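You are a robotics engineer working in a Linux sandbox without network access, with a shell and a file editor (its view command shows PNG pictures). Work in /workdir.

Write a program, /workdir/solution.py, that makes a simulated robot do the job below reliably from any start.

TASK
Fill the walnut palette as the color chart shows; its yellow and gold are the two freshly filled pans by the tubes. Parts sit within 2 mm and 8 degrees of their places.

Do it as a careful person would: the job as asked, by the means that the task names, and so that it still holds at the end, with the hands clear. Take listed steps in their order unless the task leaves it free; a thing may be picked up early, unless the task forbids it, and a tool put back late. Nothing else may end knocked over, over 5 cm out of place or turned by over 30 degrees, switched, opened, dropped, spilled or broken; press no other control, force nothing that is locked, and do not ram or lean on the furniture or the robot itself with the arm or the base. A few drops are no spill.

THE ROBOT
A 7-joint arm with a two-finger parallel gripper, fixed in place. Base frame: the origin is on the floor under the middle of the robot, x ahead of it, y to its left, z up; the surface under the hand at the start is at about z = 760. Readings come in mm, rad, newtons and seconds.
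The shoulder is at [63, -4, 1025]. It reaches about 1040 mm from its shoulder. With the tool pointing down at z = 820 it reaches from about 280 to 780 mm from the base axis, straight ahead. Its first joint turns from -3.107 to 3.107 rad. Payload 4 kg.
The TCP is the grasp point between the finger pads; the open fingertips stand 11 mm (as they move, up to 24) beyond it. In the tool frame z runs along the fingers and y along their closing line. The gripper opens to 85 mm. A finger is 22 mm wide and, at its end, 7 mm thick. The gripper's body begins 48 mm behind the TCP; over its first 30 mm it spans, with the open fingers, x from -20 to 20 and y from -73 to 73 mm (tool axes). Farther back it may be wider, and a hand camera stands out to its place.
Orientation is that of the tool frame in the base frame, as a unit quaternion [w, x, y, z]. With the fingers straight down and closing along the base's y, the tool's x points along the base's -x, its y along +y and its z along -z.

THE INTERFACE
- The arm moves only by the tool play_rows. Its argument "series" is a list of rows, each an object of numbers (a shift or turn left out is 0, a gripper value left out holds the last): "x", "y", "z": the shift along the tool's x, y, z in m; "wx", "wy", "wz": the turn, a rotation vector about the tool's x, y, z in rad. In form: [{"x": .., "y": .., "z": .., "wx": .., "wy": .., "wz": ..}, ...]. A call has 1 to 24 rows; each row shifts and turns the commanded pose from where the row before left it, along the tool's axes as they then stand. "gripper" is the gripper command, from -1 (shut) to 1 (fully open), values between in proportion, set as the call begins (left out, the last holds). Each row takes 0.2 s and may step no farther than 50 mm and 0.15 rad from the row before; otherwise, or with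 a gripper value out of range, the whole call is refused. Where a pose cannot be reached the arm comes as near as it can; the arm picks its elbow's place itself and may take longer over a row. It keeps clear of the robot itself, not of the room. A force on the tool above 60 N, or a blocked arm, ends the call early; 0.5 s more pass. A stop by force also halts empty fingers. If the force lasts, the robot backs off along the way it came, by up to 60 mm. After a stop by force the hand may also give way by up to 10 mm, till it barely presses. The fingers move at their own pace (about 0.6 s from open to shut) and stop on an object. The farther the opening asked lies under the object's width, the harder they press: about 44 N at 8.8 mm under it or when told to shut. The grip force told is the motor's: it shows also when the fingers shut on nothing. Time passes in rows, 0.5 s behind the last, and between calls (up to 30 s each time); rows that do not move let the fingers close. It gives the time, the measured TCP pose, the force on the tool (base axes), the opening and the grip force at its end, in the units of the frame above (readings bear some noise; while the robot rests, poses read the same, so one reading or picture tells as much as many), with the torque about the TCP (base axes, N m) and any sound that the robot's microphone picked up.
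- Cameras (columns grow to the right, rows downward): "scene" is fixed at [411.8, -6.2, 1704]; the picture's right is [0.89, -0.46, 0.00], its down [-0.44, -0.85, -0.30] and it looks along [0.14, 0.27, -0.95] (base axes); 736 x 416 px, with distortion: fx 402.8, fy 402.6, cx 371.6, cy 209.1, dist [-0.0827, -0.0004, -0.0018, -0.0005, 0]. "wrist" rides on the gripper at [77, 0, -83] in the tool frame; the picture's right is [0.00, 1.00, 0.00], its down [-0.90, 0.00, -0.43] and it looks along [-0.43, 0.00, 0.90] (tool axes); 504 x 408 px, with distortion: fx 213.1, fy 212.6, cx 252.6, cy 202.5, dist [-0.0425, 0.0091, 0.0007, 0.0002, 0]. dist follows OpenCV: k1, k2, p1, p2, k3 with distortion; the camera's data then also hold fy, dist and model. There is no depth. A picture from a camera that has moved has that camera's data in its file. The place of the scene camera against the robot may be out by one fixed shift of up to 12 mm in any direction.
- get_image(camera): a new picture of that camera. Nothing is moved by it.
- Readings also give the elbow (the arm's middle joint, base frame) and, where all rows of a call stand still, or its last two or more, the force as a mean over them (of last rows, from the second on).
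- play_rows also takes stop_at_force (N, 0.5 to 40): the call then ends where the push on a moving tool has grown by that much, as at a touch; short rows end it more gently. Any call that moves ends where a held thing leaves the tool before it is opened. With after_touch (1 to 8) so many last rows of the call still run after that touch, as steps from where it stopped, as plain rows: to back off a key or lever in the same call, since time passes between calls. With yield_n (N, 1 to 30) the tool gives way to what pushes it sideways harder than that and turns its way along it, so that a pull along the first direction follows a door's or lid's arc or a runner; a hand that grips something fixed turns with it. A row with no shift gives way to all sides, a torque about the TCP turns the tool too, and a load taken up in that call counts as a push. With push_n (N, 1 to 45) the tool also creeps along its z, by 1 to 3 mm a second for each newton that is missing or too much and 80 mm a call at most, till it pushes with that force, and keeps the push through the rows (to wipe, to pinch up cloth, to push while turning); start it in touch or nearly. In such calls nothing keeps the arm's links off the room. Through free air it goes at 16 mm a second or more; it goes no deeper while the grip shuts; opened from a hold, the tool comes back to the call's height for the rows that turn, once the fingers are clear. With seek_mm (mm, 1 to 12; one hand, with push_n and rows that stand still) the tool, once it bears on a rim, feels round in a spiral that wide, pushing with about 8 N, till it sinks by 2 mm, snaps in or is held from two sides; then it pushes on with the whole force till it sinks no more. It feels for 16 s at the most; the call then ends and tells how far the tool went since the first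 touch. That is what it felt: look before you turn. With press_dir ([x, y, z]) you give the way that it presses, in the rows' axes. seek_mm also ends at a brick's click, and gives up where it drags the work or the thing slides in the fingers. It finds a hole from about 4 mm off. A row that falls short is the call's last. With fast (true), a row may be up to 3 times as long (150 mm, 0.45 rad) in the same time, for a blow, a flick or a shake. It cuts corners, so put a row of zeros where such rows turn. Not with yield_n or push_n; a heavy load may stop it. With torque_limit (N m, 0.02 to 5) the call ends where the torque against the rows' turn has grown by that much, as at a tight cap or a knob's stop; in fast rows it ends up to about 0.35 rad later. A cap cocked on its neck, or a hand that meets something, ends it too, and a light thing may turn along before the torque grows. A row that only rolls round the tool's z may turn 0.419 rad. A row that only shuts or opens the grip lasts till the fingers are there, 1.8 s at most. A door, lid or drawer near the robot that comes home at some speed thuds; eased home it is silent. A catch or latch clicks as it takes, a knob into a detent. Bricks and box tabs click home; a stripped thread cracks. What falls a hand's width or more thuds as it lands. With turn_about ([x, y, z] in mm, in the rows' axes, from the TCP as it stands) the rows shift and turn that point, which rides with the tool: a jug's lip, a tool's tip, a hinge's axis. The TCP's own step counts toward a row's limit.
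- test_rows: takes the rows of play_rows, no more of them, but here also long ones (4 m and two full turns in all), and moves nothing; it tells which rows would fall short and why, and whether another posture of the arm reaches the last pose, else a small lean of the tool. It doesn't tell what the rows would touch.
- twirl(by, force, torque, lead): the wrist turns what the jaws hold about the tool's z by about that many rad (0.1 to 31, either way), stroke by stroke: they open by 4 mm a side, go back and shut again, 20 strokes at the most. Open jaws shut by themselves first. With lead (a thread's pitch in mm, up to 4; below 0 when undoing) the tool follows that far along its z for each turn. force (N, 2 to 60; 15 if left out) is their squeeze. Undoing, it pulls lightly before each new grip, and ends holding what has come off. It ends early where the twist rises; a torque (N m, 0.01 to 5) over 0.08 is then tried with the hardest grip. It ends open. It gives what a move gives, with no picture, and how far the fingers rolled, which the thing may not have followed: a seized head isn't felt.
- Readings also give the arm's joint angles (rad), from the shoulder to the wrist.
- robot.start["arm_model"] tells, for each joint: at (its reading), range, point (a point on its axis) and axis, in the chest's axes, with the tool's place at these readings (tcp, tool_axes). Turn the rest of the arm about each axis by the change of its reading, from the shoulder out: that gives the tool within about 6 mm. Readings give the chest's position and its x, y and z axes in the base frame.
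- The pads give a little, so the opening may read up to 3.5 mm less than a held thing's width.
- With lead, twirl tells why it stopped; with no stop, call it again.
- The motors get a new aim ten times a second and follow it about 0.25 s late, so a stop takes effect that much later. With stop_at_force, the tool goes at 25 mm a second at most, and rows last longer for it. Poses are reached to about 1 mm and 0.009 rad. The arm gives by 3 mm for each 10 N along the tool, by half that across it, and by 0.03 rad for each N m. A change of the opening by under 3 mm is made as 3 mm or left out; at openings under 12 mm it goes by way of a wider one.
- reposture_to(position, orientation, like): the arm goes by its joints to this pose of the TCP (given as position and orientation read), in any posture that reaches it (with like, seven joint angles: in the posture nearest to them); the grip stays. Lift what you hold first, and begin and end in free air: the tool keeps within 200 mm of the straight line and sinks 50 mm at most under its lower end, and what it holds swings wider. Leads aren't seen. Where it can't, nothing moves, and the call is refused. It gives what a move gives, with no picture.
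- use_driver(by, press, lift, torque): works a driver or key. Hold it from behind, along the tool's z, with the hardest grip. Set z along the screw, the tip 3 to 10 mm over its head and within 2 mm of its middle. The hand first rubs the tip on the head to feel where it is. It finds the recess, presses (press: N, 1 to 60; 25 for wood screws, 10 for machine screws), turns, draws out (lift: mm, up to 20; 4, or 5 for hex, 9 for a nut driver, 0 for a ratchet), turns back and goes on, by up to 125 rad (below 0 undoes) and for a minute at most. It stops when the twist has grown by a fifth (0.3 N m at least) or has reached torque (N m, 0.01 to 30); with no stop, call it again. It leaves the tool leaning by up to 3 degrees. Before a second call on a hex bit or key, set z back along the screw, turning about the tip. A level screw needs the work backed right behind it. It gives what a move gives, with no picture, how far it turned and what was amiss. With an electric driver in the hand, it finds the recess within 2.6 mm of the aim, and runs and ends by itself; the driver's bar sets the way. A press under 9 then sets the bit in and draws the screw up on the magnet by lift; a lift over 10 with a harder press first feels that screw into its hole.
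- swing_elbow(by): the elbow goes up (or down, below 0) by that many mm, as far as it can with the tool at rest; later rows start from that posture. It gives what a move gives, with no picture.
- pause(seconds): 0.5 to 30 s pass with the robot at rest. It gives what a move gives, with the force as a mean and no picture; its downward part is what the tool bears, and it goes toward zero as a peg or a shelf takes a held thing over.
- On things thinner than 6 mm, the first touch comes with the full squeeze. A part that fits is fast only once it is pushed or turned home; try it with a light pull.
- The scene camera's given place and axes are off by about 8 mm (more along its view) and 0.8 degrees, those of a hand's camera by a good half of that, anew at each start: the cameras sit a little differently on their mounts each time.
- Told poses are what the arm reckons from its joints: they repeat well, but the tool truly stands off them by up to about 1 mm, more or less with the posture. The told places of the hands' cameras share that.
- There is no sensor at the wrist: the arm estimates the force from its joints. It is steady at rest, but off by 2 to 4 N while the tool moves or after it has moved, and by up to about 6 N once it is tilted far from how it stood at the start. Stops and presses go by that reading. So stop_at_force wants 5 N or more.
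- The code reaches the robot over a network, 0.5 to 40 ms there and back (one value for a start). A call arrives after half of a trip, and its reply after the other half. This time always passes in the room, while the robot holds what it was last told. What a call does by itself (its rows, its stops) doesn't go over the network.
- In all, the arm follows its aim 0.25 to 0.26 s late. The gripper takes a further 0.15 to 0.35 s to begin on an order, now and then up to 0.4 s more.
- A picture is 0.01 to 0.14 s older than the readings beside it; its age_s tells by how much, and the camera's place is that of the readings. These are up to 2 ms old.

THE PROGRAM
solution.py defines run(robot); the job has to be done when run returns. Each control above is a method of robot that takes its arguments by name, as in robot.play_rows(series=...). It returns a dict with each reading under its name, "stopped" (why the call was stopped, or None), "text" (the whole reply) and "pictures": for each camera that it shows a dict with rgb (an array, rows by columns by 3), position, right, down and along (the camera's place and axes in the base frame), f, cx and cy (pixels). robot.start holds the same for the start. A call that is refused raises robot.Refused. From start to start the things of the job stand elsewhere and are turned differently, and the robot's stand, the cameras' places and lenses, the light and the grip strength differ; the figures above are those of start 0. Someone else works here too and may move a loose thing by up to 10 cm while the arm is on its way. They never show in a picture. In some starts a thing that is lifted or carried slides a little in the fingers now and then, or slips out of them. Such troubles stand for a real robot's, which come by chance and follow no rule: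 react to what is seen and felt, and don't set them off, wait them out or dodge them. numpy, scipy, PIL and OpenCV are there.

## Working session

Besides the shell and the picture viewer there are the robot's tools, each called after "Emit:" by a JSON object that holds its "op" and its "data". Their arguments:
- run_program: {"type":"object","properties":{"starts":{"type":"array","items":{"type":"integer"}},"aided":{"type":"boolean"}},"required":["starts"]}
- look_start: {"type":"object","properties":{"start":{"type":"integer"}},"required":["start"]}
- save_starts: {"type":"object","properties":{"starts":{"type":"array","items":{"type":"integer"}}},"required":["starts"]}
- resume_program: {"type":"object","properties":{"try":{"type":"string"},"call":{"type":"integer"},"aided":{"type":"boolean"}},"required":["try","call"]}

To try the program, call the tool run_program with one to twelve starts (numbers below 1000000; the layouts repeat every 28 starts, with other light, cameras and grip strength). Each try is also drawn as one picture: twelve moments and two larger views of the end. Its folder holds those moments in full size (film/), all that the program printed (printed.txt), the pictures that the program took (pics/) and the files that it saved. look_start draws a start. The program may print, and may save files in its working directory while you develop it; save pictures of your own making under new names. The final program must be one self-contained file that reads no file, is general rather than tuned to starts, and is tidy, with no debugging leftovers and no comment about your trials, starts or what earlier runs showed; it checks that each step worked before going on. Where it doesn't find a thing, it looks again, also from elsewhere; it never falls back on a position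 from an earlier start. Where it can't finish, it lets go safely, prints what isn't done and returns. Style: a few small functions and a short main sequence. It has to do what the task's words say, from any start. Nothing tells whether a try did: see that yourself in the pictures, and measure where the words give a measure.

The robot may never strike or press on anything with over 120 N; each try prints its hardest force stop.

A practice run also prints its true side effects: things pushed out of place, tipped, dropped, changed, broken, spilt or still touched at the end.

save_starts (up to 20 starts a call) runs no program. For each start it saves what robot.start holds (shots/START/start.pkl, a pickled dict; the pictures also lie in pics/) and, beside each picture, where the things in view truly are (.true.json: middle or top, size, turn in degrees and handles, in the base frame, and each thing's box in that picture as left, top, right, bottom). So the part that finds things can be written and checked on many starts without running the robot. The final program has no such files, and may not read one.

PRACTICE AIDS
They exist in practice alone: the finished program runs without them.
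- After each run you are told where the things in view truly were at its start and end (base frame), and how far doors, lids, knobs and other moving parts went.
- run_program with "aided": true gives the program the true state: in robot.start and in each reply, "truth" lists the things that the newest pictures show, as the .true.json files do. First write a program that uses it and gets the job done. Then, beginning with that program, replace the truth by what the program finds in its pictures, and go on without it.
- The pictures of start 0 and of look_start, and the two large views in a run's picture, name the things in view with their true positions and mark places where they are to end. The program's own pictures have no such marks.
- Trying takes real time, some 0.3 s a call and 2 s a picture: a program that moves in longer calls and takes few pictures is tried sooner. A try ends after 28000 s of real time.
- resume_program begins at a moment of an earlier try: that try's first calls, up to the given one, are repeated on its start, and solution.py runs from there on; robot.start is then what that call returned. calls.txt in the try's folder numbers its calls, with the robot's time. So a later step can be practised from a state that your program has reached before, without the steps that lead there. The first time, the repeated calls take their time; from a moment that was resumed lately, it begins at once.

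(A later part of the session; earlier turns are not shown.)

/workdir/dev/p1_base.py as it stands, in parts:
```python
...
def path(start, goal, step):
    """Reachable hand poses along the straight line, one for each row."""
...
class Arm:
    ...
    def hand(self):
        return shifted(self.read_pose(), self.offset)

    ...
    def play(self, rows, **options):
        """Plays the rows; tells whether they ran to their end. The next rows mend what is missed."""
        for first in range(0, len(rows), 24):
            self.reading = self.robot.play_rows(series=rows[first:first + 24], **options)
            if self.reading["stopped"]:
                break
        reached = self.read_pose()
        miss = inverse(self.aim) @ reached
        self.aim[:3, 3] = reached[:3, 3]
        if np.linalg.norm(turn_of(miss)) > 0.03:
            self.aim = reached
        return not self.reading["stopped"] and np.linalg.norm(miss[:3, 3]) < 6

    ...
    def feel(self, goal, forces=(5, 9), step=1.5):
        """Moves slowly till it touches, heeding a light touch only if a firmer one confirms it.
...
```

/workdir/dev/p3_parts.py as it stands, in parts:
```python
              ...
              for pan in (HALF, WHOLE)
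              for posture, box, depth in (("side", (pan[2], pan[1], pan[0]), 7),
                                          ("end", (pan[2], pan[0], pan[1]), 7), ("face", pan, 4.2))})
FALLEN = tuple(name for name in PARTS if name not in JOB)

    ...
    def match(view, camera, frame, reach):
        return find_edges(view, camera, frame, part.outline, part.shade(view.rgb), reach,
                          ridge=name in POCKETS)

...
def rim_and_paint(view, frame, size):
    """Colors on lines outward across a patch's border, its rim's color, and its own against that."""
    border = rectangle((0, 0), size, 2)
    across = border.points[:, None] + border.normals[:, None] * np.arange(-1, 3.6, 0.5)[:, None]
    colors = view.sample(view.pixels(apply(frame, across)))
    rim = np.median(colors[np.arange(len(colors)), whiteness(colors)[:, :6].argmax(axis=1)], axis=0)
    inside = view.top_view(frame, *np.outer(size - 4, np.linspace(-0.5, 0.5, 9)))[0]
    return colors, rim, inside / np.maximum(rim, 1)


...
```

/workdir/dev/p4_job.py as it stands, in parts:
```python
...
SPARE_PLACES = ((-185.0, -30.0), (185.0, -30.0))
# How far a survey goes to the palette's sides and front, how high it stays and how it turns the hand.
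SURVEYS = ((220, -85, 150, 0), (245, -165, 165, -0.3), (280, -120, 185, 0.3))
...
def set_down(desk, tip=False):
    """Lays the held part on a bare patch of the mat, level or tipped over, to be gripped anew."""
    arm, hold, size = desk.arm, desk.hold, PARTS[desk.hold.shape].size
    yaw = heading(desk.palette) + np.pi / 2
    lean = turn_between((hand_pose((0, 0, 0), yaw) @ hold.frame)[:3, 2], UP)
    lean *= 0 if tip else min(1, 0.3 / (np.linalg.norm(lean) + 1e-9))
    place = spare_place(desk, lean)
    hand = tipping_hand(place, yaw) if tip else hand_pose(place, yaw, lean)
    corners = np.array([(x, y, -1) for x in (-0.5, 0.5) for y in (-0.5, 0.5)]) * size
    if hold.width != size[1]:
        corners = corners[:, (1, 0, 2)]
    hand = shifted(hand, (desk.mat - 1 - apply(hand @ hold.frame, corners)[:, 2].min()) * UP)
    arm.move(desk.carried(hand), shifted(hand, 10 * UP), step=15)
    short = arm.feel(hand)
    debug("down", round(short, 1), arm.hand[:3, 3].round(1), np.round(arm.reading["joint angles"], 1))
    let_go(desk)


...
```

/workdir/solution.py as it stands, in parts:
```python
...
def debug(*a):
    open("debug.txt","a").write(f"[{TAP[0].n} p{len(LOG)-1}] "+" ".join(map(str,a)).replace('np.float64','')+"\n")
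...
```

View /tmp/a.png

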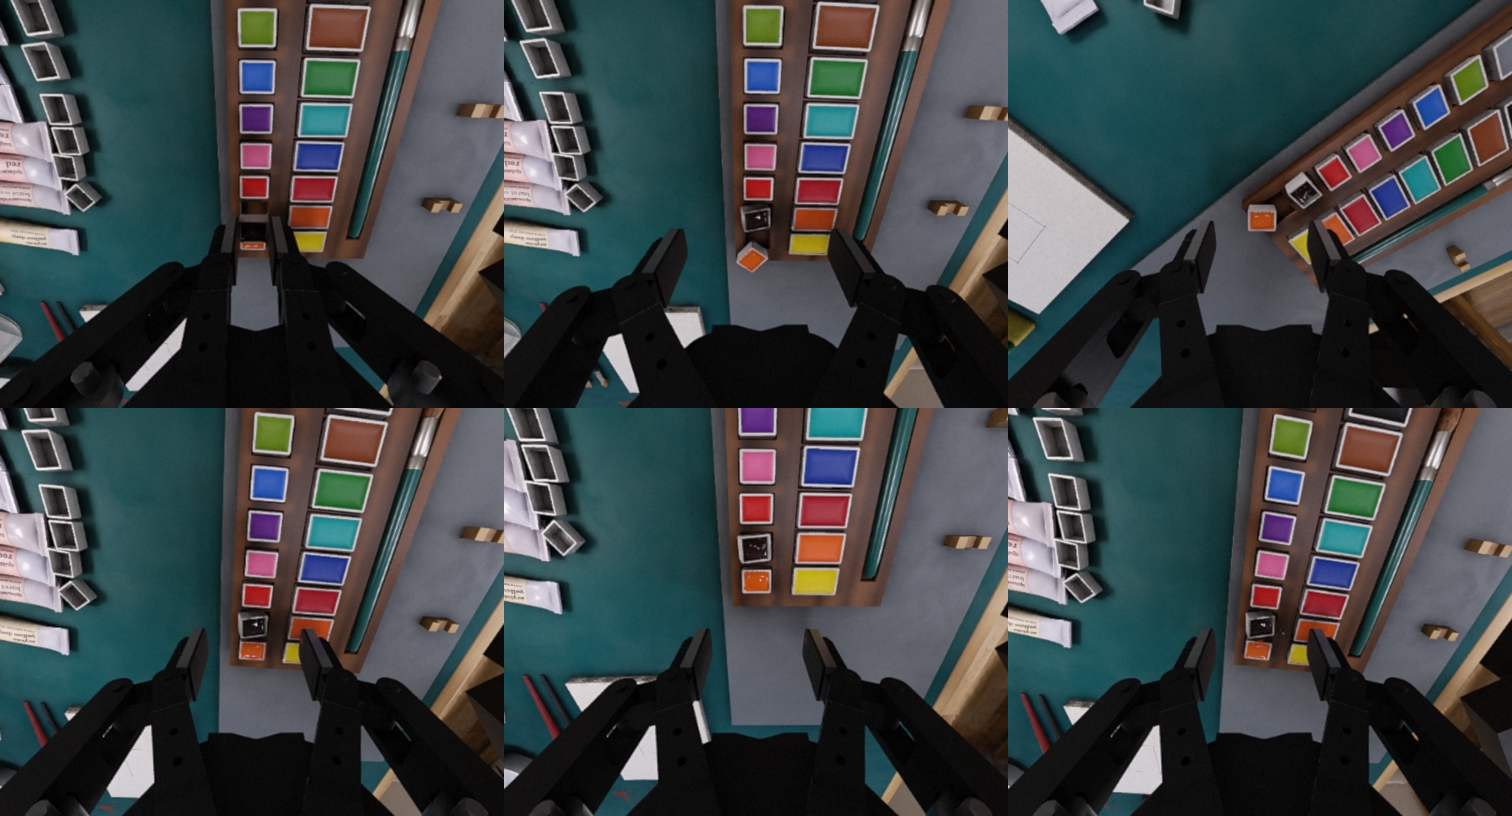

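```bash
cd /workdir/dev; python3 - <<'E'
import re
def sub(f,a,b):
    s=open(f).read(); assert a in s,(f,a); open(f,'w').write(s.replace(a,b))
sub('p1_base.py','"""Plays the rows; tells whether they ran to their end. The next rows mend what is missed."""','"""Plays the rows and tells whether they ran out. The next rows mend what is missed."""')
sub('p3_parts.py','''              for posture, box, depth in (("side", (pan[2], pan[1], pan[0]), 7),
                                          ("end", (pan[2], pan[0], pan[1]), 7), ("face", pan, 4.2))})''','''              for posture, box, depth in (("side", (pan[2], pan[1], pan[0]), 7),
                                          ("end", (pan[2], pan[0], pan[1]), 7),
                                          ("face", pan, 4.2))})''')
sub('p3_parts.py','''"""Colors on lines outward across a patch's border, its rim's color, and its own against that."""''','''"""Colors on lines across a patch's border, its rim's color, and its own against that."""''')
sub('p4_job.py','# How far a survey goes to the palette\'s sides and front, how high it stays and how it turns the hand.','# How far a survey goes to the palette\'s sides and front, its height and the hand\'s turn.')
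sub('p4_job.py','''    short = arm.feel(hand)
    debug("down", round(short, 1), arm.hand''','''    arm.feel(hand)
    debug("down", arm.hand''')
s=open('p4_job.py').read(); open('p4_job.py','w').write(s.rstrip('\n')+'\n')
s=open('p5_main.py').read(); open('p5_main.py','w').write('\n\n'+s.lstrip('\n'))
E
cat > final.py <<'E'
import glob,re,ast,collections
parts=[open(f).read().strip('\n') for f in sorted(glob.glob('/workdir/dev/p[0-9]_*.py'))]
src='\n\n\n'.join(parts)+'\n'
src=''.join(l for l in src.splitlines(True) if not re.match(r'\s*debug(_drift)?\(',l))
assert 'debug' not in src
t=ast.parse(src)
loads=collections.Counter(n.id for n in ast.walk(t) if isinstance(n,ast.Name) and isinstance(n.ctx,ast.Load))
attrs=collections.Counter(n.attr for n in ast.walk(t) if isinstance(n,ast.Attribute) and isinstance(n.ctx,ast.Load))
for n in ast.walk(t):
    if isinstance(n,(ast.FunctionDef,ast.ClassDef)) and not loads[n.name] and not attrs[n.name] and n.name not in('run','__init__'): print('unused',n.name)
    if isinstance(n,ast.FunctionDef):
        st={m.id for m in ast.walk(n) if isinstance(m,ast.Name) and isinstance(m.ctx,ast.Store)}|{a.arg for a in n.args.args}
        ld={m.id for m in ast.walk(n) if isinstance(m,ast.Name) and isinstance(m.ctx,ast.Load)}
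        if st-ld-{'_'}: print('unused in',n.name,st-ld-{'_'})
for n in t.body:
    if isinstance(n,ast.Assign):
        for m in ast.walk(n.targets[0]):
            if isinstance(m,ast.Name) and not loads[m.id]: print('unused',m.id)
for i,l in enumerate(src.splitlines()):
    if len(l)>100: print('long',i,l)
open('/workdir/solution.py','w').write(src); print(len(src.splitlines()),'lines')
E
python3 final.py; rm -rf ../dev_bak3; cp -r ../dev ../dev_bak3; cp ../solution.py ../final_v1.py
```

```text
1342 lines
```

Emit:
{"op": "run_program", "data": {"starts": [1008,1009,1010,1011,1012,1013,1014,1015,1016,1017,1018,1019]}}

```text
start 1008: the program ran to its end; ended at 766 s after 605 calls; force stops 0; side effects: none; picture: runs/031_start1008/film.png
truly, at the start (base frame, mm): arylide yellow deep half pan middle [545.0, 505.0, 765.0], turned 105.0 degrees; quinacridone gold half pan middle [515.0, 465.0, 765.0], turned 61.0 degrees; scarlet half pan middle [700.0, 229.0, 769.0], turned -119.0 degrees; rose half pan middle [335.0, 410.0, 771.0], turned 125.0 degrees; violet half pan middle [742.0, 139.0, 771.0], turned 20.0 degrees; cobalt half pan middle [583.0, 141.0, 771.0], turned 4.0 degrees; olive half pan middle [360.0, 530.0, 771.0], turned 64.0 degrees; slate half pan middle [349.0, 323.0, 771.0], turned 146.0 degrees; lemon whole pan middle [689.0, 83.0, 771.0], turned -77.0 degrees; orange whole pan middle [398.0, 476.0, 771.0], turned 42.0 degrees; crimson whole pan middle [611.0, 173.0, 771.0], turned 48.0 degrees; prussian whole pan middle [307.0, 474.0, 771.0], turned 38.0 degrees; turquoise whole pan middle [596.0, 94.0, 771.0], turned 37.0 degrees; emerald whole pan middle [303.0, 352.0, 771.0], turned -37.0 degrees; chestnut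 whole pan middle [430.0, 444.0, 771.0], turned 36.0 degrees; black whole pan middle [643.0, 141.0, 771.0], turned 54.0 degrees
truly, at the end (base frame, mm): arylide yellow deep half pan middle [475.0, 407.0, 782.0], turned 45.0 degrees; quinacridone gold half pan middle [490.0, 392.0, 782.0], turned 45.0 degrees; scarlet half pan middle [507.0, 376.0, 782.0], turned -133.0 degrees; rose half pan middle [522.0, 361.0, 782.0], turned 47.0 degrees; violet half pan middle [537.0, 345.0, 782.0], turned 47.0 degrees; cobalt half pan middle [553.0, 329.0, 782.0], turned 47.0 degrees; olive half pan middle [569.0, 313.0, 782.0], turned -133.0 degrees; slate half pan middle [585.0, 299.0, 782.0], turned -133.0 degrees; lemon whole pan middle [447.0, 379.0, 782.0], turned -133.0 degrees; orange whole pan middle [463.0, 363.0, 782.0], turned -133.0 degrees; crimson whole pan middle [478.0, 348.0, 782.0], turned 47.0 degrees; prussian whole pan middle [494.0, 332.0, 782.0], turned -135.0 degrees; turquoise whole pan middle [509.0, 316.0, 782.0], turned 45.0 degrees; emerald whole pan middle [525.0, 301.0, 782.0], turned 45.0 degrees; chestnut whole pan middle [541.0, 286.0, 782.0], turned 45.0 degrees; black whole pan middle [556.0, 270.0, 782.0], turned -134.0 degrees
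buff: a move fell short (stopped in row 6: the held thing left the tool; the commanded pose is now the measured one)
olive: a move fell short (out of reach)
lemon: a move fell short (out of reach)
prussian: a move fell short (stopped in row 8: the held thing left the tool; the commanded pose is now the measured one)
The palette is filled.

start 1009: the program ran to its end; ended at 760 s after 562 calls; force stops 0; side effects: none; picture: runs/031_start1009/film.png
truly, at the start (base frame, mm): arylide yellow deep half pan middle [474.0, 543.0, 765.0], turned -175.0 degrees; quinacridone gold half pan middle [581.0, 423.0, 765.0], turned -46.0 degrees; scarlet half pan middle [621.0, 253.0, 771.0], turned 46.0 degrees; rose half pan middle [317.0, 466.0, 771.0], turned 42.0 degrees; violet half pan middle [726.0, 174.0, 768.0], turned 76.0 degrees; cobalt half pan middle [467.0, 142.0, 768.0], turned -177.0 degrees; olive half pan middle [321.0, 564.0, 771.0], turned -123.0 degrees; slate half pan middle [311.0, 407.0, 771.0], turned 155.0 degrees; lemon whole pan middle [663.0, 146.0, 771.0], turned -38.0 degrees; orange whole pan middle [363.0, 511.0, 771.0], turned 42.0 degrees; crimson whole pan middle [576.0, 208.0, 771.0], turned 48.0 degrees; prussian whole pan middle [277.0, 503.0, 771.0], turned 27.0 degrees; turquoise whole pan middle [561.0, 129.0, 771.0], turned 37.0 degrees; emerald whole pan middle [235.0, 390.0, 771.0], turned 41.0 degrees; chestnut whole pan middle [428.0, 502.0, 769.0], turned -117.0 degrees; black whole pan middle [607.0, 176.0, 771.0], turned 54.0 degrees
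truly, at the end (base frame, mm): arylide yellow deep half pan middle [440.0, 442.0, 782.0], turned 45.0 degrees; quinacridone gold half pan middle [456.0, 426.0, 782.0], turned -135.0 degrees; scarlet half pan middle [472.0, 412.0, 782.0], turned 45.0 degrees; rose half pan middle [487.0, 396.0, 782.0], turned -135.0 degrees; violet half pan middle [503.0, 380.0, 782.0], turned 45.0 degrees; cobalt half pan middle [518.0, 364.0, 782.0], turned -135.0 degrees; olive half pan middle [534.0, 349.0, 782.0], turned -135.0 degrees; slate half pan middle [549.0, 334.0, 782.0], turned -134.0 degrees; lemon whole pan middle [412.0, 413.0, 782.0], turned -135.0 degrees; orange whole pan middle [428.0, 398.0, 782.0], turned -135.0 degrees; crimson whole pan middle [444.0, 383.0, 782.0], turned 45.0 degrees; prussian whole pan middle [459.0, 367.0, 782.0], turned -135.0 degrees; turquoise whole pan middle [474.0, 352.0, 782.0], turned 45.0 degrees; emerald whole pan middle [490.0, 336.0, 782.0], turned 45.0 degrees; chestnut whole pan middle [505.0, 321.0, 782.0], turned -135.0 degrees; black whole pan middle [521.0, 305.0, 782.0], turned -136.0 degrees
The palette is filled.

start 1010: the program ran to its end; ended at 734 s after 561 calls; force stops 0; side effects: none; picture: runs/031_start1010/film.png
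truly, at the start (base frame, mm): arylide yellow deep half pan middle [486.0, 370.0, 765.0], turned 159.0 degrees; quinacridone gold half pan middle [592.0, 324.0, 765.0], turned 57.0 degrees; scarlet half pan middle [686.0, 107.0, 768.0], turned -58.0 degrees; rose half pan middle [364.0, 284.0, 771.0], turned 144.0 degrees; violet half pan middle [733.0, 6.0, 771.0], turned 170.0 degrees; cobalt half pan middle [528.0, -42.0, 771.0], turned 145.0 degrees; olive half pan middle [366.0, 366.0, 771.0], turned 54.0 degrees; slate half pan middle [306.0, 182.0, 771.0], turned -172.0 degrees; lemon whole pan middle [692.0, -50.0, 771.0], turned 90.0 degrees; orange whole pan middle [398.0, 334.0, 771.0], turned 42.0 degrees; crimson whole pan middle [611.0, 31.0, 771.0], turned 48.0 degrees; prussian whole pan middle [310.0, 357.0, 770.0], turned 32.0 degrees; turquoise whole pan middle [564.0, -71.0, 771.0], turned 107.0 degrees; emerald whole pan middle [306.0, 243.0, 771.0], turned 51.0 degrees; chestnut whole pan middle [430.0, 303.0, 771.0], turned 36.0 degrees; black whole pan middle [643.0, -1.0, 771.0], turned 54.0 degrees
truly, at the end (base frame, mm): arylide yellow deep half pan middle [476.0, 265.0, 782.0], turned 45.0 degrees; quinacridone gold half pan middle [491.0, 249.0, 782.0], turned 44.0 degrees; scarlet half pan middle [508.0, 234.0, 782.0], turned -135.0 degrees; rose half pan middle [522.0, 219.0, 782.0], turned 45.0 degrees; violet half pan middle [538.0, 203.0, 782.0], turned 45.0 degrees; cobalt half pan middle [554.0, 187.0, 782.0], turned -135.0 degrees; olive half pan middle [569.0, 171.0, 782.0], turned -135.0 degrees; slate half pan middle [585.0, 156.0, 782.0], turned -135.0 degrees; lemon whole pan middle [447.0, 237.0, 782.0], turned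 45.0 degrees; orange whole pan middle [463.0, 222.0, 782.0], turned -135.0 degrees; crimson whole pan middle [478.0, 206.0, 782.0], turned 44.0 degrees; prussian whole pan middle [494.0, 191.0, 782.0], turned -135.0 degrees; turquoise whole pan middle [510.0, 175.0, 782.0], turned 45.0 degrees; emerald whole pan middle [525.0, 159.0, 782.0], turned -136.0 degrees; chestnut whole pan middle [541.0, 144.0, 782.0], turned 44.0 degrees; black whole pan middle [557.0, 127.0, 782.0], turned -135.0 degrees
black: a move fell short (stopped in row 4: the held thing left the tool; the commanded pose is now the measured one)
The palette is filled.

start 1011: the program ran to its end; ended at 685 s after 522 calls; force stops 0; side effects: none; picture: runs/031_start1011/film.png
truly, at the start (base frame, mm): arylide yellow deep half pan middle [452.0, 498.0, 765.0], turned 89.0 degrees; quinacridone gold half pan middle [501.0, 424.0, 765.0], turned 13.0 degrees; scarlet half pan middle [550.0, 253.0, 771.0], turned 46.0 degrees; rose half pan middle [208.0, 434.0, 771.0], turned -150.0 degrees; violet half pan middle [618.0, 143.0, 769.0], turned -48.0 degrees; cobalt half pan middle [426.0, 158.0, 771.0], turned -124.0 degrees; olive half pan middle [215.0, 535.0, 771.0], turned -125.0 degrees; slate half pan middle [215.0, 333.0, 769.0], turned 52.0 degrees; lemon whole pan middle [571.0, 116.0, 771.0], turned 18.0 degrees; orange whole pan middle [271.0, 484.0, 771.0], turned 63.0 degrees; crimson whole pan middle [505.0, 208.0, 771.0], turned 48.0 degrees; prussian whole pan middle [167.0, 501.0, 769.0], turned 12.0 degrees; turquoise whole pan middle [507.0, 108.0, 771.0], turned -73.0 degrees; emerald whole pan middle [148.0, 406.0, 771.0], turned -24.0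 degrees; chestnut whole pan middle [324.0, 480.0, 771.0], turned 36.0 degrees; black whole pan middle [537.0, 176.0, 771.0], turned 54.0 degrees
truly, at the end (base frame, mm): arylide yellow deep half pan middle [370.0, 443.0, 782.0], turned 45.0 degrees; quinacridone gold half pan middle [385.0, 427.0, 782.0], turned -135.0 degrees; scarlet half pan middle [401.0, 411.0, 782.0], turned 45.0 degrees; rose half pan middle [416.0, 396.0, 782.0], turned 45.0 degrees; violet half pan middle [431.0, 380.0, 782.0], turned 44.0 degrees; cobalt half pan middle [448.0, 364.0, 782.0], turned 44.0 degrees; olive half pan middle [463.0, 348.0, 782.0], turned -135.0 degrees; slate half pan middle [478.0, 333.0, 782.0], turned 45.0 degrees; lemon whole pan middle [342.0, 414.0, 782.0], turned 44.0 degrees; orange whole pan middle [357.0, 399.0, 782.0], turned -135.0 degrees; crimson whole pan middle [372.0, 383.0, 782.0], turned 45.0 degrees; prussian whole pan middle [388.0, 367.0, 782.0], turned -135.0 degrees; turquoise whole pan middle [403.0, 352.0, 782.0], turned -135.0 degrees; emerald whole pan middle [419.0, 336.0, 782.0], turned 45.0 degrees; chestnut whole pan middle [435.0, 320.0, 782.0], turned 45.0 degrees; black whole pan middle [450.0, 305.0, 782.0], turned -135.0 degrees
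The palette is filled.

start 1012: the program ran to its end; ended at 796 s after 594 calls; force stops 0; side effects: none; picture: runs/031_start1012/film.png
truly, at the start (base frame, mm): arylide yellow deep half pan middle [571.0, 478.0, 765.0], turned 53.0 degrees; quinacridone gold half pan middle [658.0, 406.0, 765.0], turned -8.0 degrees; scarlet half pan middle [727.0, 218.0, 771.0], turned 46.0 degrees; rose half pan middle [389.0, 433.0, 771.0], turned 14.0 degrees; violet half pan middle [802.0, 197.0, 769.0], turned 48.0 degrees; cobalt half pan middle [629.0, 140.0, 771.0], turned 75.0 degrees; olive half pan middle [437.0, 508.0, 771.0], turned 54.0 degrees; slate half pan middle [389.0, 307.0, 771.0], turned 5.0 degrees; lemon whole pan middle [753.0, 82.0, 771.0], turned -147.0 degrees; orange whole pan middle [515.0, 490.0, 769.0], turned 166.0 degrees; crimson whole pan middle [682.0, 173.0, 771.0], turned 48.0 degrees; prussian whole pan middle [370.0, 486.0, 771.0], turned -51.0 degrees; turquoise whole pan middle [636.0, 71.0, 771.0], turned 22.0 degrees; emerald whole pan middle [397.0, 381.0, 771.0], turned -37.0 degrees; chestnut whole pan middle [490.0, 438.0, 771.0], turned 52.0 degrees; black whole pan middle [713.0, 141.0, 771.0], turned 54.0 degrees
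truly, at the end (base frame, mm): arylide yellow deep half pan middle [546.0, 407.0, 782.0], turned 46.0 degrees; quinacridone gold half pan middle [562.0, 391.0, 782.0], turned -134.0 degrees; scarlet half pan middle [577.0, 376.0, 782.0], turned 45.0 degrees; rose half pan middle [593.0, 360.0, 782.0], turned -135.0 degrees; violet half pan middle [608.0, 345.0, 782.0], turned 45.0 degrees; cobalt half pan middle [624.0, 330.0, 782.0], turned -135.0 degrees; olive half pan middle [640.0, 313.0, 782.0], turned -135.0 degrees; slate half pan middle [656.0, 298.0, 782.0], turned 44.0 degrees; lemon whole pan middle [518.0, 378.0, 782.0], turned -134.0 degrees; orange whole pan middle [533.0, 362.0, 782.0], turned 46.0 degrees; crimson whole pan middle [549.0, 347.0, 782.0], turned 46.0 degrees; prussian whole pan middle [565.0, 331.0, 782.0], turned -134.0 degrees; turquoise whole pan middle [580.0, 316.0, 782.0], turned 46.0 degrees; emerald whole pan middle [596.0, 301.0, 782.0], turned 45.0 degrees; chestnut whole pan middle [612.0, 285.0, 782.0], turned -135.0 degrees; black whole pan middle [627.0, 269.0, 782.0], turned -134.0 degrees
rose: a move fell short (stopped in row 9: the held thing left the tool; the commanded pose is now the measured one)
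The palette is filled.

start 1013: the program ran to its end; ended at 727 s after 550 calls; force stops 0; side effects: none; picture: runs/031_start1013/film.png
truly, at the start (base frame, mm): arylide yellow deep half pan middle [589.0, 452.0, 765.0], turned 13.0 degrees; quinacridone gold half pan middle [572.0, 398.0, 765.0], turned -107.0 degrees; scarlet half pan middle [752.0, 167.0, 771.0], turned -23.0 degrees; rose half pan middle [423.0, 360.0, 771.0], turned 42.0 degrees; violet half pan middle [800.0, 59.0, 771.0], turned -49.0 degrees; cobalt half pan middle [626.0, 42.0, 771.0], turned -144.0 degrees; olive half pan middle [437.0, 437.0, 771.0], turned 54.0 degrees; slate half pan middle [384.0, 268.0, 771.0], turned 116.0 degrees; lemon whole pan middle [745.0, 38.0, 771.0], turned 48.0 degrees; orange whole pan middle [469.0, 405.0, 771.0], turned 42.0 degrees; crimson whole pan middle [682.0, 102.0, 771.0], turned 48.0 degrees; prussian whole pan middle [370.0, 422.0, 769.0], turned 66.0 degrees; turquoise whole pan middle [667.0, 24.0, 771.0], turned 37.0 degrees; emerald whole pan middle [377.0, 313.0, 771.0], turned 51.0 degrees; chestnut whole pan middle [500.0, 374.0, 771.0], turned 36.0 degrees; black whole pan middle [713.0, 70.0, 771.0], turned 54.0 degrees
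truly, at the end (base frame, mm): arylide yellow deep half pan middle [546.0, 336.0, 782.0], turned -135.0 degrees; quinacridone gold half pan middle [561.0, 321.0, 782.0], turned -135.0 degrees; scarlet half pan middle [577.0, 305.0, 782.0], turned -135.0 degrees; rose half pan middle [593.0, 289.0, 782.0], turned -135.0 degrees; violet half pan middle [609.0, 275.0, 782.0], turned -135.0 degrees; cobalt half pan middle [625.0, 258.0, 782.0], turned 45.0 degrees; olive half pan middle [640.0, 242.0, 782.0], turned -135.0 degrees; slate half pan middle [656.0, 227.0, 782.0], turned -135.0 degrees; lemon whole pan middle [518.0, 307.0, 782.0], turned 45.0 degrees; orange whole pan middle [533.0, 292.0, 782.0], turned -135.0 degrees; crimson whole pan middle [549.0, 276.0, 782.0], turned 46.0 degrees; prussian whole pan middle [565.0, 261.0, 782.0], turned 45.0 degrees; turquoise whole pan middle [580.0, 245.0, 782.0], turned 45.0 degrees; emerald whole pan middle [596.0, 229.0, 782.0], turned -135.0 degrees; chestnut whole pan middle [612.0, 214.0, 782.0], turned 45.0 degrees; black whole pan middle [627.0, 198.0, 782.0], turned -135.0 degrees
buff: a move fell short (stopped in row 14: the held thing left the tool; the commanded pose is now the measured one)
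The palette is filled.

start 1014: the program ran to its end; ended at 747 s after 577 calls; force stops 0; side effects: none; picture: runs/031_start1014/film.png
truly, at the start (base frame, mm): arylide yellow deep half pan middle [596.0, 66.0, 765.0], turned -36.0 degrees; quinacridone gold half pan middle [598.0, 10.0, 765.0], turned 12.0 degrees; scarlet half pan middle [462.0, -222.0, 771.0], turned -170.0 degrees; rose half pan middle [429.0, 164.0, 771.0], turned 80.0 degrees; violet half pan middle [468.0, -300.0, 771.0], turned -2.0 degrees; cobalt half pan middle [338.0, -210.0, 771.0], turned -2.0 degrees; olive half pan middle [483.0, 236.0, 769.0], turned 143.0 degrees; slate half pan middle [338.0, 110.0, 771.0], turned 2.0 degrees; lemon whole pan middle [379.0, -307.0, 771.0], turned -138.0 degrees; orange whole pan middle [511.0, 174.0, 769.0], turned 24.0 degrees; crimson whole pan middle [404.0, -210.0, 771.0], turned 3.0 degrees; prussian whole pan middle [436.0, 239.0, 769.0], turned 38.0 degrees; turquoise whole pan middle [345.0, -244.0, 771.0], turned 18.0 degrees; emerald whole pan middle [300.0, 159.0, 771.0], turned 96.0 degrees; chestnut whole pan middle [468.0, 110.0, 771.0], turned -9.0 degrees; black whole pan middle [404.0, -255.0, 771.0], turned 9.0 degrees
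truly, at the end (base frame, mm): arylide yellow deep half pan middle [474.0, 51.0, 782.0], turned -179.0 degrees; quinacridone gold half pan middle [474.0, 28.0, 782.0], turned -179.0 degrees; scarlet half pan middle [474.0, 7.0, 782.0], turned -179.0 degrees; rose half pan middle [474.0, -15.0, 782.0], turned 1.0 degrees; violet half pan middle [474.0, -37.0, 782.0], turned 1.0 degrees; cobalt half pan middle [474.0, -59.0, 782.0], turned -179.0 degrees; olive half pan middle [474.0, -81.0, 782.0], turned -179.0 degrees; slate half pan middle [474.0, -103.0, 782.0], turned 2.0 degrees; lemon whole pan middle [434.0, 51.0, 782.0], turned -178.0 degrees; orange whole pan middle [434.0, 29.0, 782.0], turned -179.0 degrees; crimson whole pan middle [434.0, 7.0, 782.0], turned 1.0 degrees; prussian whole pan middle [434.0, -15.0, 782.0], turned 2.0 degrees; turquoise whole pan middle [434.0, -37.0, 782.0], turned 1.0 degrees; emerald whole pan middle [434.0, -59.0, 782.0], turned -178.0 degrees; chestnut whole pan middle [434.0, -81.0, 782.0], turned 1.0 degrees; black whole pan middle [434.0, -103.0, 782.0], turned -179.0 degrees
The palette is filled.

start 1015: the program ran to its end; ended at 769 s after 575 calls; force stops 0; side effects: none; picture: runs/031_start1015/film.png
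truly, at the start (base frame, mm): arylide yellow deep half pan middle [576.0, -67.0, 765.0], turned -100.0 degrees; quinacridone gold half pan middle [533.0, -145.0, 765.0], turned 89.0 degrees; scarlet half pan middle [506.0, -360.0, 769.0], turned -66.0 degrees; rose half pan middle [403.0, 44.0, 771.0], turned 67.0 degrees; violet half pan middle [503.0, -488.0, 770.0], turned 142.0 degrees; cobalt half pan middle [301.0, -335.0, 771.0], turned 37.0 degrees; olive half pan middle [499.0, 88.0, 768.0], turned -178.0 degrees; slate half pan middle [359.0, -53.0, 771.0], turned 59.0 degrees; lemon whole pan middle [404.0, -450.0, 771.0], turned 3.0 degrees; orange whole pan middle [468.0, 5.0, 771.0], turned -3.0 degrees; crimson whole pan middle [404.0, -360.0, 771.0], turned 3.0 degrees; prussian whole pan middle [376.0, 89.0, 769.0], turned 59.0 degrees; turquoise whole pan middle [307.0, -424.0, 771.0], turned -13.0 degrees; emerald whole pan middle [338.0, 5.0, 771.0], turned 6.0 degrees; chestnut whole pan middle [468.0, -40.0, 771.0], turned -9.0 degrees; black whole pan middle [404.0, -405.0, 771.0], turned 9.0 degrees
truly, at the end (base frame, mm): arylide yellow deep half pan middle [473.0, -99.0, 782.0], turned 180.0 degrees; quinacridone gold half pan middle [474.0, -121.0, 782.0], turned 0.0 degrees; scarlet half pan middle [473.0, -143.0, 782.0], turned -179.0 degrees; rose half pan middle [474.0, -165.0, 782.0], turned 180.0 degrees; violet half pan middle [474.0, -187.0, 782.0], turned 180.0 degrees; cobalt half pan middle [473.0, -210.0, 782.0], turned 179.0 degrees; olive half pan middle [474.0, -231.0, 782.0], turned 180.0 degrees; slate half pan middle [474.0, -253.0, 782.0], turned 180.0 degrees; lemon whole pan middle [434.0, -99.0, 782.0],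 turned 0.0 degrees; orange whole pan middle [434.0, -121.0, 782.0], turned -180.0 degrees; crimson whole pan middle [433.0, -143.0, 782.0], turned 0.0 degrees; prussian whole pan middle [433.0, -165.0, 782.0], turned -180.0 degrees; turquoise whole pan middle [433.0, -187.0, 782.0], turned 0.0 degrees; emerald whole pan middle [433.0, -210.0, 782.0], turned 180.0 degrees; chestnut whole pan middle [434.0, -231.0, 782.0], turned -1.0 degrees; black whole pan middle [434.0, -254.0, 782.0], turned 180.0 degrees
The palette is filled.

start 1016: the program ran to its end; ended at 671 s after 509 calls; force stops 0; side effects: none; picture: runs/031_start1016/film.png
truly, at the start (base frame, mm): arylide yellow deep half pan middle [583.0, 405.0, 765.0], turned 45.0 degrees; quinacridone gold half pan middle [548.0, 476.0, 765.0], turned -15.0 degrees; scarlet half pan middle [656.0, 218.0, 771.0], turned 46.0 degrees; rose half pan middle [353.0, 431.0, 771.0], turned 42.0 degrees; violet half pan middle [696.0, 150.0, 771.0], turned -46.0 degrees; cobalt half pan middle [502.0, 108.0, 768.0], turned 157.0 degrees; olive half pan middle [366.0, 508.0, 771.0], turned 54.0 degrees; slate half pan middle [305.0, 320.0, 771.0], turned 68.0 degrees; lemon whole pan middle [684.0, 66.0, 769.0], turned -121.0 degrees; orange whole pan middle [398.0, 476.0, 771.0], turned 42.0 degrees; crimson whole pan middle [607.0, 188.0, 771.0], turned -132.0 degrees; prussian whole pan middle [315.0, 492.0, 771.0], turned -14.0 degrees; turquoise whole pan middle [596.0, 94.0, 771.0], turned 37.0 degrees; emerald whole pan middle [255.0, 370.0, 771.0], turned -64.0 degrees; chestnut whole pan middle [430.0, 444.0, 771.0], turned 36.0 degrees; black whole pan middle [643.0, 141.0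, 771.0], turned 54.0 degrees
truly, at the end (base frame, mm): arylide yellow deep half pan middle [476.0, 407.0, 782.0], turned 45.0 degrees; quinacridone gold half pan middle [491.0, 391.0, 782.0], turned -135.0 degrees; scarlet half pan middle [508.0, 376.0, 782.0], turned 45.0 degrees; rose half pan middle [523.0, 360.0, 782.0], turned -134.0 degrees; violet half pan middle [538.0, 345.0, 782.0], turned -135.0 degrees; cobalt half pan middle [553.0, 329.0, 782.0], turned -135.0 degrees; olive half pan middle [569.0, 314.0, 782.0], turned 45.0 degrees; slate half pan middle [586.0, 298.0, 782.0], turned -135.0 degrees; lemon whole pan middle [447.0, 378.0, 782.0], turned -135.0 degrees; orange whole pan middle [463.0, 363.0, 782.0], turned -134.0 degrees; crimson whole pan middle [479.0, 347.0, 782.0], turned -135.0 degrees; prussian whole pan middle [494.0, 332.0, 782.0], turned -134.0 degrees; turquoise whole pan middle [510.0, 316.0, 782.0], turned 45.0 degrees; emerald whole pan middle [525.0, 301.0, 782.0], turned 46.0 degrees; chestnut whole pan middle [541.0, 285.0, 782.0], turned 45.0 degrees; black whole pan middle [556.0, 269.0, 782.0], turned -135.0 degrees
The palette is filled.

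start 1017: the program ran to its end; ended at 928 s after 712 calls; force stops 0; side effects: none; picture: runs/031_start1017/film.png
truly, at the start (base frame, mm): arylide yellow deep half pan middle [455.0, 385.0, 765.0], turned 49.0 degrees; quinacridone gold half pan middle [354.0, 504.0, 765.0], turned 115.0 degrees; scarlet half pan middle [515.0, 218.0, 771.0], turned 46.0 degrees; rose half pan middle [211.0, 431.0, 771.0], turned 42.0 degrees; violet half pan middle [605.0, 165.0, 771.0], turned -171.0 degrees; cobalt half pan middle [423.0, 126.0, 771.0], turned 43.0 degrees; olive half pan middle [272.0, 522.0, 768.0], turned -33.0 degrees; slate half pan middle [200.0, 333.0, 771.0], turned 17.0 degrees; lemon whole pan middle [508.0, 69.0, 771.0], turned -111.0 degrees; orange whole pan middle [241.0, 460.0, 771.0], turned -134.0 degrees; crimson whole pan middle [469.0, 173.0, 771.0], turned 48.0 degrees; prussian whole pan middle [140.0, 454.0, 771.0], turned -165.0 degrees; turquoise whole pan middle [455.0, 94.0, 771.0], turned 37.0 degrees; emerald whole pan middle [143.0, 359.0, 771.0], turned -41.0 degrees; chestnut whole pan middle [288.0, 444.0, 771.0], turned 36.0 degrees; black whole pan middle [501.0, 141.0, 771.0], turned 54.0 degrees
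truly, at the end (base frame, mm): arylide yellow deep half pan middle [335.0, 407.0, 782.0], turned 44.0 degrees; quinacridone gold half pan middle [350.0, 391.0, 782.0], turned 45.0 degrees; scarlet half pan middle [366.0, 375.0, 782.0], turned 44.0 degrees; rose half pan middle [381.0, 360.0, 782.0], turned -135.0 degrees; violet half pan middle [397.0, 344.0, 782.0], turned 45.0 degrees; cobalt half pan middle [413.0, 328.0, 782.0], turned -135.0 degrees; olive half pan middle [429.0, 313.0, 782.0], turned 46.0 degrees; slate half pan middle [444.0, 297.0, 782.0], turned 44.0 degrees; lemon whole pan middle [307.0, 378.0, 782.0], turned -135.0 degrees; orange whole pan middle [322.0, 362.0, 782.0], turned 45.0 degrees; crimson whole pan middle [338.0, 347.0, 782.0], turned 45.0 degrees; prussian whole pan middle [353.0, 332.0, 782.0], turned 45.0 degrees; turquoise whole pan middle [369.0, 316.0, 782.0], turned 45.0 degrees; emerald whole pan middle [385.0, 300.0, 782.0], turned 45.0 degrees; chestnut whole pan middle [400.0, 285.0, 782.0], turned 45.0 degrees; black whole pan middle [416.0, 269.0, 782.0], turned -135.0 degrees
slate: a move fell short (stopped in row 4: the held thing left the tool; the commanded pose is now the measured one)
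slate: a move fell short (stopped in row 5: the held thing left the tool; the commanded pose is now the measured one)
slate: it does not go into its place
The palette is filled.

start 1018: the program ran to its end; ended at 651 s after 504 calls; force stops 0; side effects: none; picture: runs/031_start1018/film.png
truly, at the start (base frame, mm): arylide yellow deep half pan middle [586.0, 24.0, 765.0], turned 148.0 degrees; quinacridone gold half pan middle [570.0, -17.0, 765.0], turned 5.0 degrees; scarlet half pan middle [504.0, -278.0, 770.0], turned -113.0 degrees; rose half pan middle [404.0, 105.0, 771.0], turned -3.0 degrees; violet half pan middle [484.0, -375.0, 771.0], turned 117.0 degrees; cobalt half pan middle [339.0, -242.0, 771.0], turned -17.0 degrees; olive half pan middle [468.0, 150.0, 771.0], turned 9.0 degrees; slate half pan middle [338.0, 60.0, 771.0], turned 2.0 degrees; lemon whole pan middle [359.0, -370.0, 771.0], turned 69.0 degrees; orange whole pan middle [485.0, 115.0, 771.0], turned -1.0 degrees; crimson whole pan middle [404.0, -260.0, 771.0], turned 3.0 degrees; prussian whole pan middle [420.0, 151.0, 771.0], turned 41.0 degrees; turquoise whole pan middle [308.0, -347.0, 771.0], turned 22.0 degrees; emerald whole pan middle [287.0, 82.0, 770.0], turned 82.0 degrees; chestnut whole pan middle [468.0, 60.0, 771.0], turned -9.0 degrees; black whole pan middle [404.0, -305.0, 771.0], turned 9.0 degrees
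truly, at the end (base frame, mm): arylide yellow deep half pan middle [474.0, 1.0, 782.0], turned 2.0 degrees; quinacridone gold half pan middle [473.0, -21.0, 782.0], turned 1.0 degrees; scarlet half pan middle [474.0, -43.0, 782.0], turned -180.0 degrees; rose half pan middle [474.0, -65.0, 782.0], turned -180.0 degrees; violet half pan middle [474.0, -87.0, 782.0], turned 1.0 degrees; cobalt half pan middle [473.0, -108.0, 782.0], turned -180.0 degrees; olive half pan middle [473.0, -131.0, 782.0], turned 0.0 degrees; slate half pan middle [473.0, -153.0, 782.0], turned 0.0 degrees; lemon whole pan middle [433.0, 1.0, 782.0], turned 0.0 degrees; orange whole pan middle [434.0, -21.0, 782.0], turned -179.0 degrees; crimson whole pan middle [433.0, -43.0, 782.0], turned 1.0 degrees; prussian whole pan middle [434.0, -65.0, 782.0], turned 1.0 degrees; turquoise whole pan middle [433.0, -87.0, 782.0], turned 1.0 degrees; emerald whole pan middle [434.0, -109.0, 782.0], turned -179.0 degrees; chestnut whole pan middle [434.0, -130.0, 782.0], turned 0.0 degrees; black whole pan middle [433.0, -153.0, 782.0], turned -179.0 degrees
The palette is filled.

start 1019: the program ran to its end; ended at 672 s after 485 calls; force stops 0; side effects: none; picture: runs/031_start1019/film.png
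truly, at the start (base frame, mm): arylide yellow deep half pan middle [453.0, 373.0, 765.0], turned -113.0 degrees; quinacridone gold half pan middle [524.0, 306.0, 765.0], turned 132.0 degrees; scarlet half pan middle [585.0, 147.0, 771.0], turned 46.0 degrees; rose half pan middle [282.0, 360.0, 771.0], turned 42.0 degrees; violet half pan middle [646.0, 64.0, 771.0], turned 100.0 degrees; cobalt half pan middle [494.0, 55.0, 771.0], turned 43.0 degrees; olive half pan middle [307.0, 458.0, 771.0], turned -85.0 degrees; slate half pan middle [233.0, 257.0, 771.0], turned 60.0 degrees; lemon whole pan middle [595.0, 13.0, 771.0], turned 16.0 degrees; orange whole pan middle [356.0, 434.0, 769.0], turned 57.0 degrees; crimson whole pan middle [551.0, 117.0, 771.0], turned -53.0 degrees; prussian whole pan middle [230.0, 408.0, 771.0], turned -136.0 degrees; turquoise whole pan middle [542.0, 33.0, 771.0], turned -116.0 degrees; emerald whole pan middle [220.0, 333.0, 771.0], turned 135.0 degrees; chestnut whole pan middle [349.0, 362.0, 771.0], turned -165.0 degrees; black whole pan middle [572.0, 70.0, 771.0], turned 54.0 degrees
truly, at the end (base frame, mm): arylide yellow deep half pan middle [405.0, 336.0, 782.0], turned -136.0 degrees; quinacridone gold half pan middle [421.0, 321.0, 782.0], turned 44.0 degrees; scarlet half pan middle [436.0, 305.0, 782.0], turned 45.0 degrees; rose half pan middle [452.0, 290.0, 782.0], turned -135.0 degrees; violet half pan middle [468.0, 274.0, 782.0], turned 45.0 degrees; cobalt half pan middle [483.0, 258.0, 782.0], turned -135.0 degrees; olive half pan middle [499.0, 243.0, 782.0], turned 45.0 degrees; slate half pan middle [514.0, 227.0, 782.0], turned -135.0 degrees; lemon whole pan middle [377.0, 308.0, 782.0], turned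 45.0 degrees; orange whole pan middle [392.0, 292.0, 782.0], turned -135.0 degrees; crimson whole pan middle [408.0, 277.0, 782.0], turned -135.0 degrees; prussian whole pan middle [423.0, 261.0, 782.0], turned 45.0 degrees; turquoise whole pan middle [439.0, 245.0, 782.0], turned -135.0 degrees; emerald whole pan middle [454.0, 230.0, 782.0], turned -135.0 degrees; chestnut whole pan middle [470.0, 214.0, 782.0], turned -136.0 degrees; black whole pan middle [486.0, 199.0, 782.0], turned -135.0 degrees
The palette is filled.
```

```bash
cd /workdir; cmp solution.py final_v1.py; ls runs/031_start1008 runs/031_start1008/film; ls runs/031_start1008/pics | tail -8; cat runs/031_start1008/printed.txt; head -c 1500 runs/031_start1008/calls.txt; cat dev/lib.py
```

```text
runs/031_start1008:
calls.txt
film
film.png
pics
printed.txt
solution.py

runs/031_start1008/film:
00_0s.png
01_36s.png
02_63s.png
03_101s.png
04_140s.png
05_198s.png
06_247s.png
07_344s.png
08_471s.png
09_618s.png
10_688s.png
11_766s.png
649_wrist.json
649_wrist.png
651_wrist.json
651_wrist.png
653_wrist.json
653_wrist.png
656_wrist.json
656_wrist.png
buff: a move fell short (stopped in row 6: the held thing left the tool; the commanded pose is now the measured one)
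olive: a move fell short (out of reach)
lemon: a move fell short (out of reach)
prussian: a move fell short (stopped in row 8: the held thing left the tool; the commanded pose is now the measured one)
The palette is filled.
1 8.1 s reposture_to
2 11.4 s play_rows
3 11.4 s get_image
4 13.7 s play_rows
5 13.7 s get_image
6 15.2 s play_rows
7 15.2 s get_image
8 18.7 s play_rows
9 18.7 s get_image
10 22.2 s play_rows
11 22.2 s get_image
12 23.7 s play_rows
13 23.8 s get_image
14 25.6 s play_rows
15 26.4 s play_rows
16 29.1 s play_rows
17 30.3 s play_rows
18 31.7 s play_rows
19 35.7 s play_rows
20 35.7 s get_image
21 39.2 s play_rows
22 39.2 s get_image
23 42.8 s play_rows
24 42.8 s get_image
25 45.8 s play_rows
26 45.8 s get_image
27 49.6 s play_rows
28 49.6 s get_image
29 53.3 s play_rows
30 53.3 s get_image
31 56.5 s play_rows
32 56.5 s get_image
33 58.5 s play_rows
34 58.5 s get_image
35 60.9 s play_rows
36 60.9 s get_image
37 63.3 s play_rows
38 63.3 s get_image
39 68.2 s play_rows
40 68.2 s get_image
41 69.7 s play_rows
42 69.7 s get_image
43 71.4 s play_rows
44 72.5 s play_rows
45 73.6 s play_rows
46 75.5 s play_rows
47 76.8 s play_rows
48 78.1 s play_rows
49 79.5 s play_rows
50 80.4 s play_rows
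51 81.8 s play_rows
52 83.2 s play_rows
53 84.1 s play_rows
54 87.6 s play_rows
55 87.6 s get_image
56 89.0 s play_rows
57 89.0 s get_image
58 90.2 s play_rows
59 90.2 s get_image
60 91.3 s play_rows
61 91.3 s get_image
62 92.5 s play_rows
63 92.5 s get_image
64 95.8 s play_rows
65 95.8 s get_image
66 97.1 s play_rows
67 97.1 s get_image
68 98.5 s play_rows
69 98.5 s get_image
70 100.2 s play_rows
71 101.1 s play_rows
72 102.2 s play_rows
73 104.1 s play_rows
74 105.4 s play_rows
75 106.5 s play_rows
7import glob,pickle,sys,os,time
for f in sorted(glob.glob('/workdir/dev/p[0-9]_*.py')): exec(compile(open(f).read(),f,'exec'))
def debug(*a): pass
np.set_printoptions(suppress=True,linewidth=200,precision=2)
def load(run):
    d=pickle.load(open(f'/workdir/runs/{run}/log.pkl','rb'))
    for l in d['log']: l['view']=View(l['pic'],d['mount'],l['opening'])
    return d
def save(n,im): cv2.imwrite(n,np.ascontiguousarray(np.clip(im,0,255).astype(np.uint8)[...,::-1]))
def tile(ims,n):
    ims=list(ims)+[np.zeros_like(ims[0])]*(-len(ims)%n)
    return np.vstack([np.hstack(ims[i:i+n]) for i in range(0,len(ims),n)])
COL=[]
def debug_color(f,c): COL.append((f[:3,3],c))
def recal(d):
    vs=[l['view'] for l in d['log'] if l['tag']=='cal']
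    d['mount'],d['palette']=fit_mount(vs,d['mount'],d['palette'])
    for l in d['log']: l['view']=View(l['pic'],d['mount'],l['opening'])
    return d
```

View /workdir/runs/031_start1008/film.png

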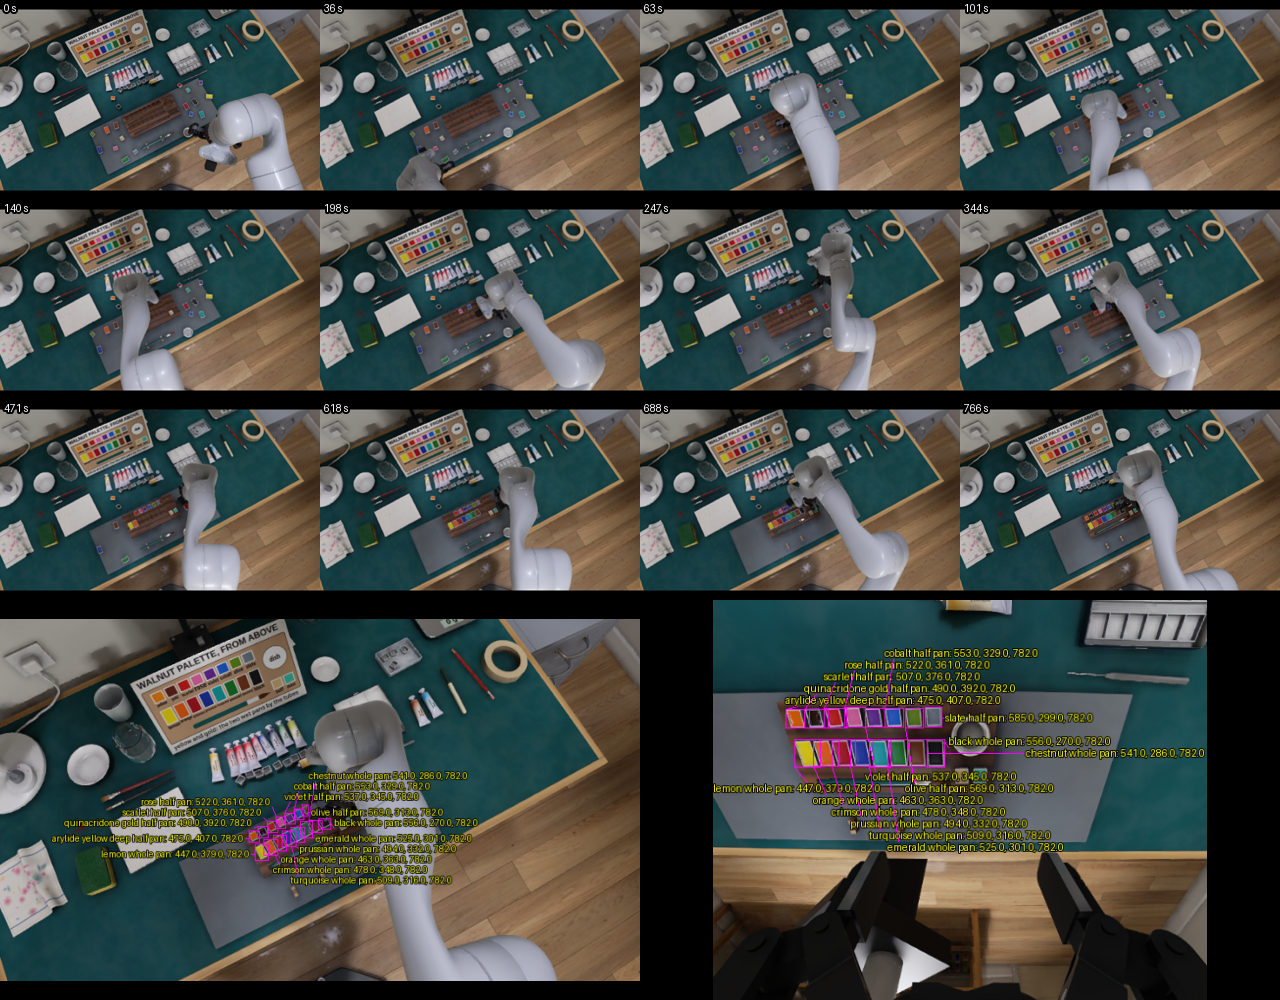

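```bash
cd /workdir; cat > /tmp/ends.py <<'E'
import glob,sys,cv2,numpy as np,os
ims=[]
for d in sorted(glob.glob(f'/workdir/runs/{sys.argv[1]}_start*')):
    f=sorted(glob.glob(d+'/pics/*_wrist.png'),key=lambda s:int(os.path.basename(s).split('_')[0]))[-1]
    im=cv2.imread(f)[20:250]
    im=np.clip(im*(110/im.mean())**0.6,0,255).astype(np.uint8)
    cv2.putText(im,d.split('start')[-1],(5,20),0,0.6,(255,255,255),2); ims.append(im)
ims+=[0*ims[0]]*(-len(ims)%3)
cv2.imwrite('/tmp/a.png',np.vstack([np.hstack(ims[i:i+3]) for i in range(0,len(ims),3)]))
E
python3 /tmp/ends.py 031
```

```text
(no output)
```

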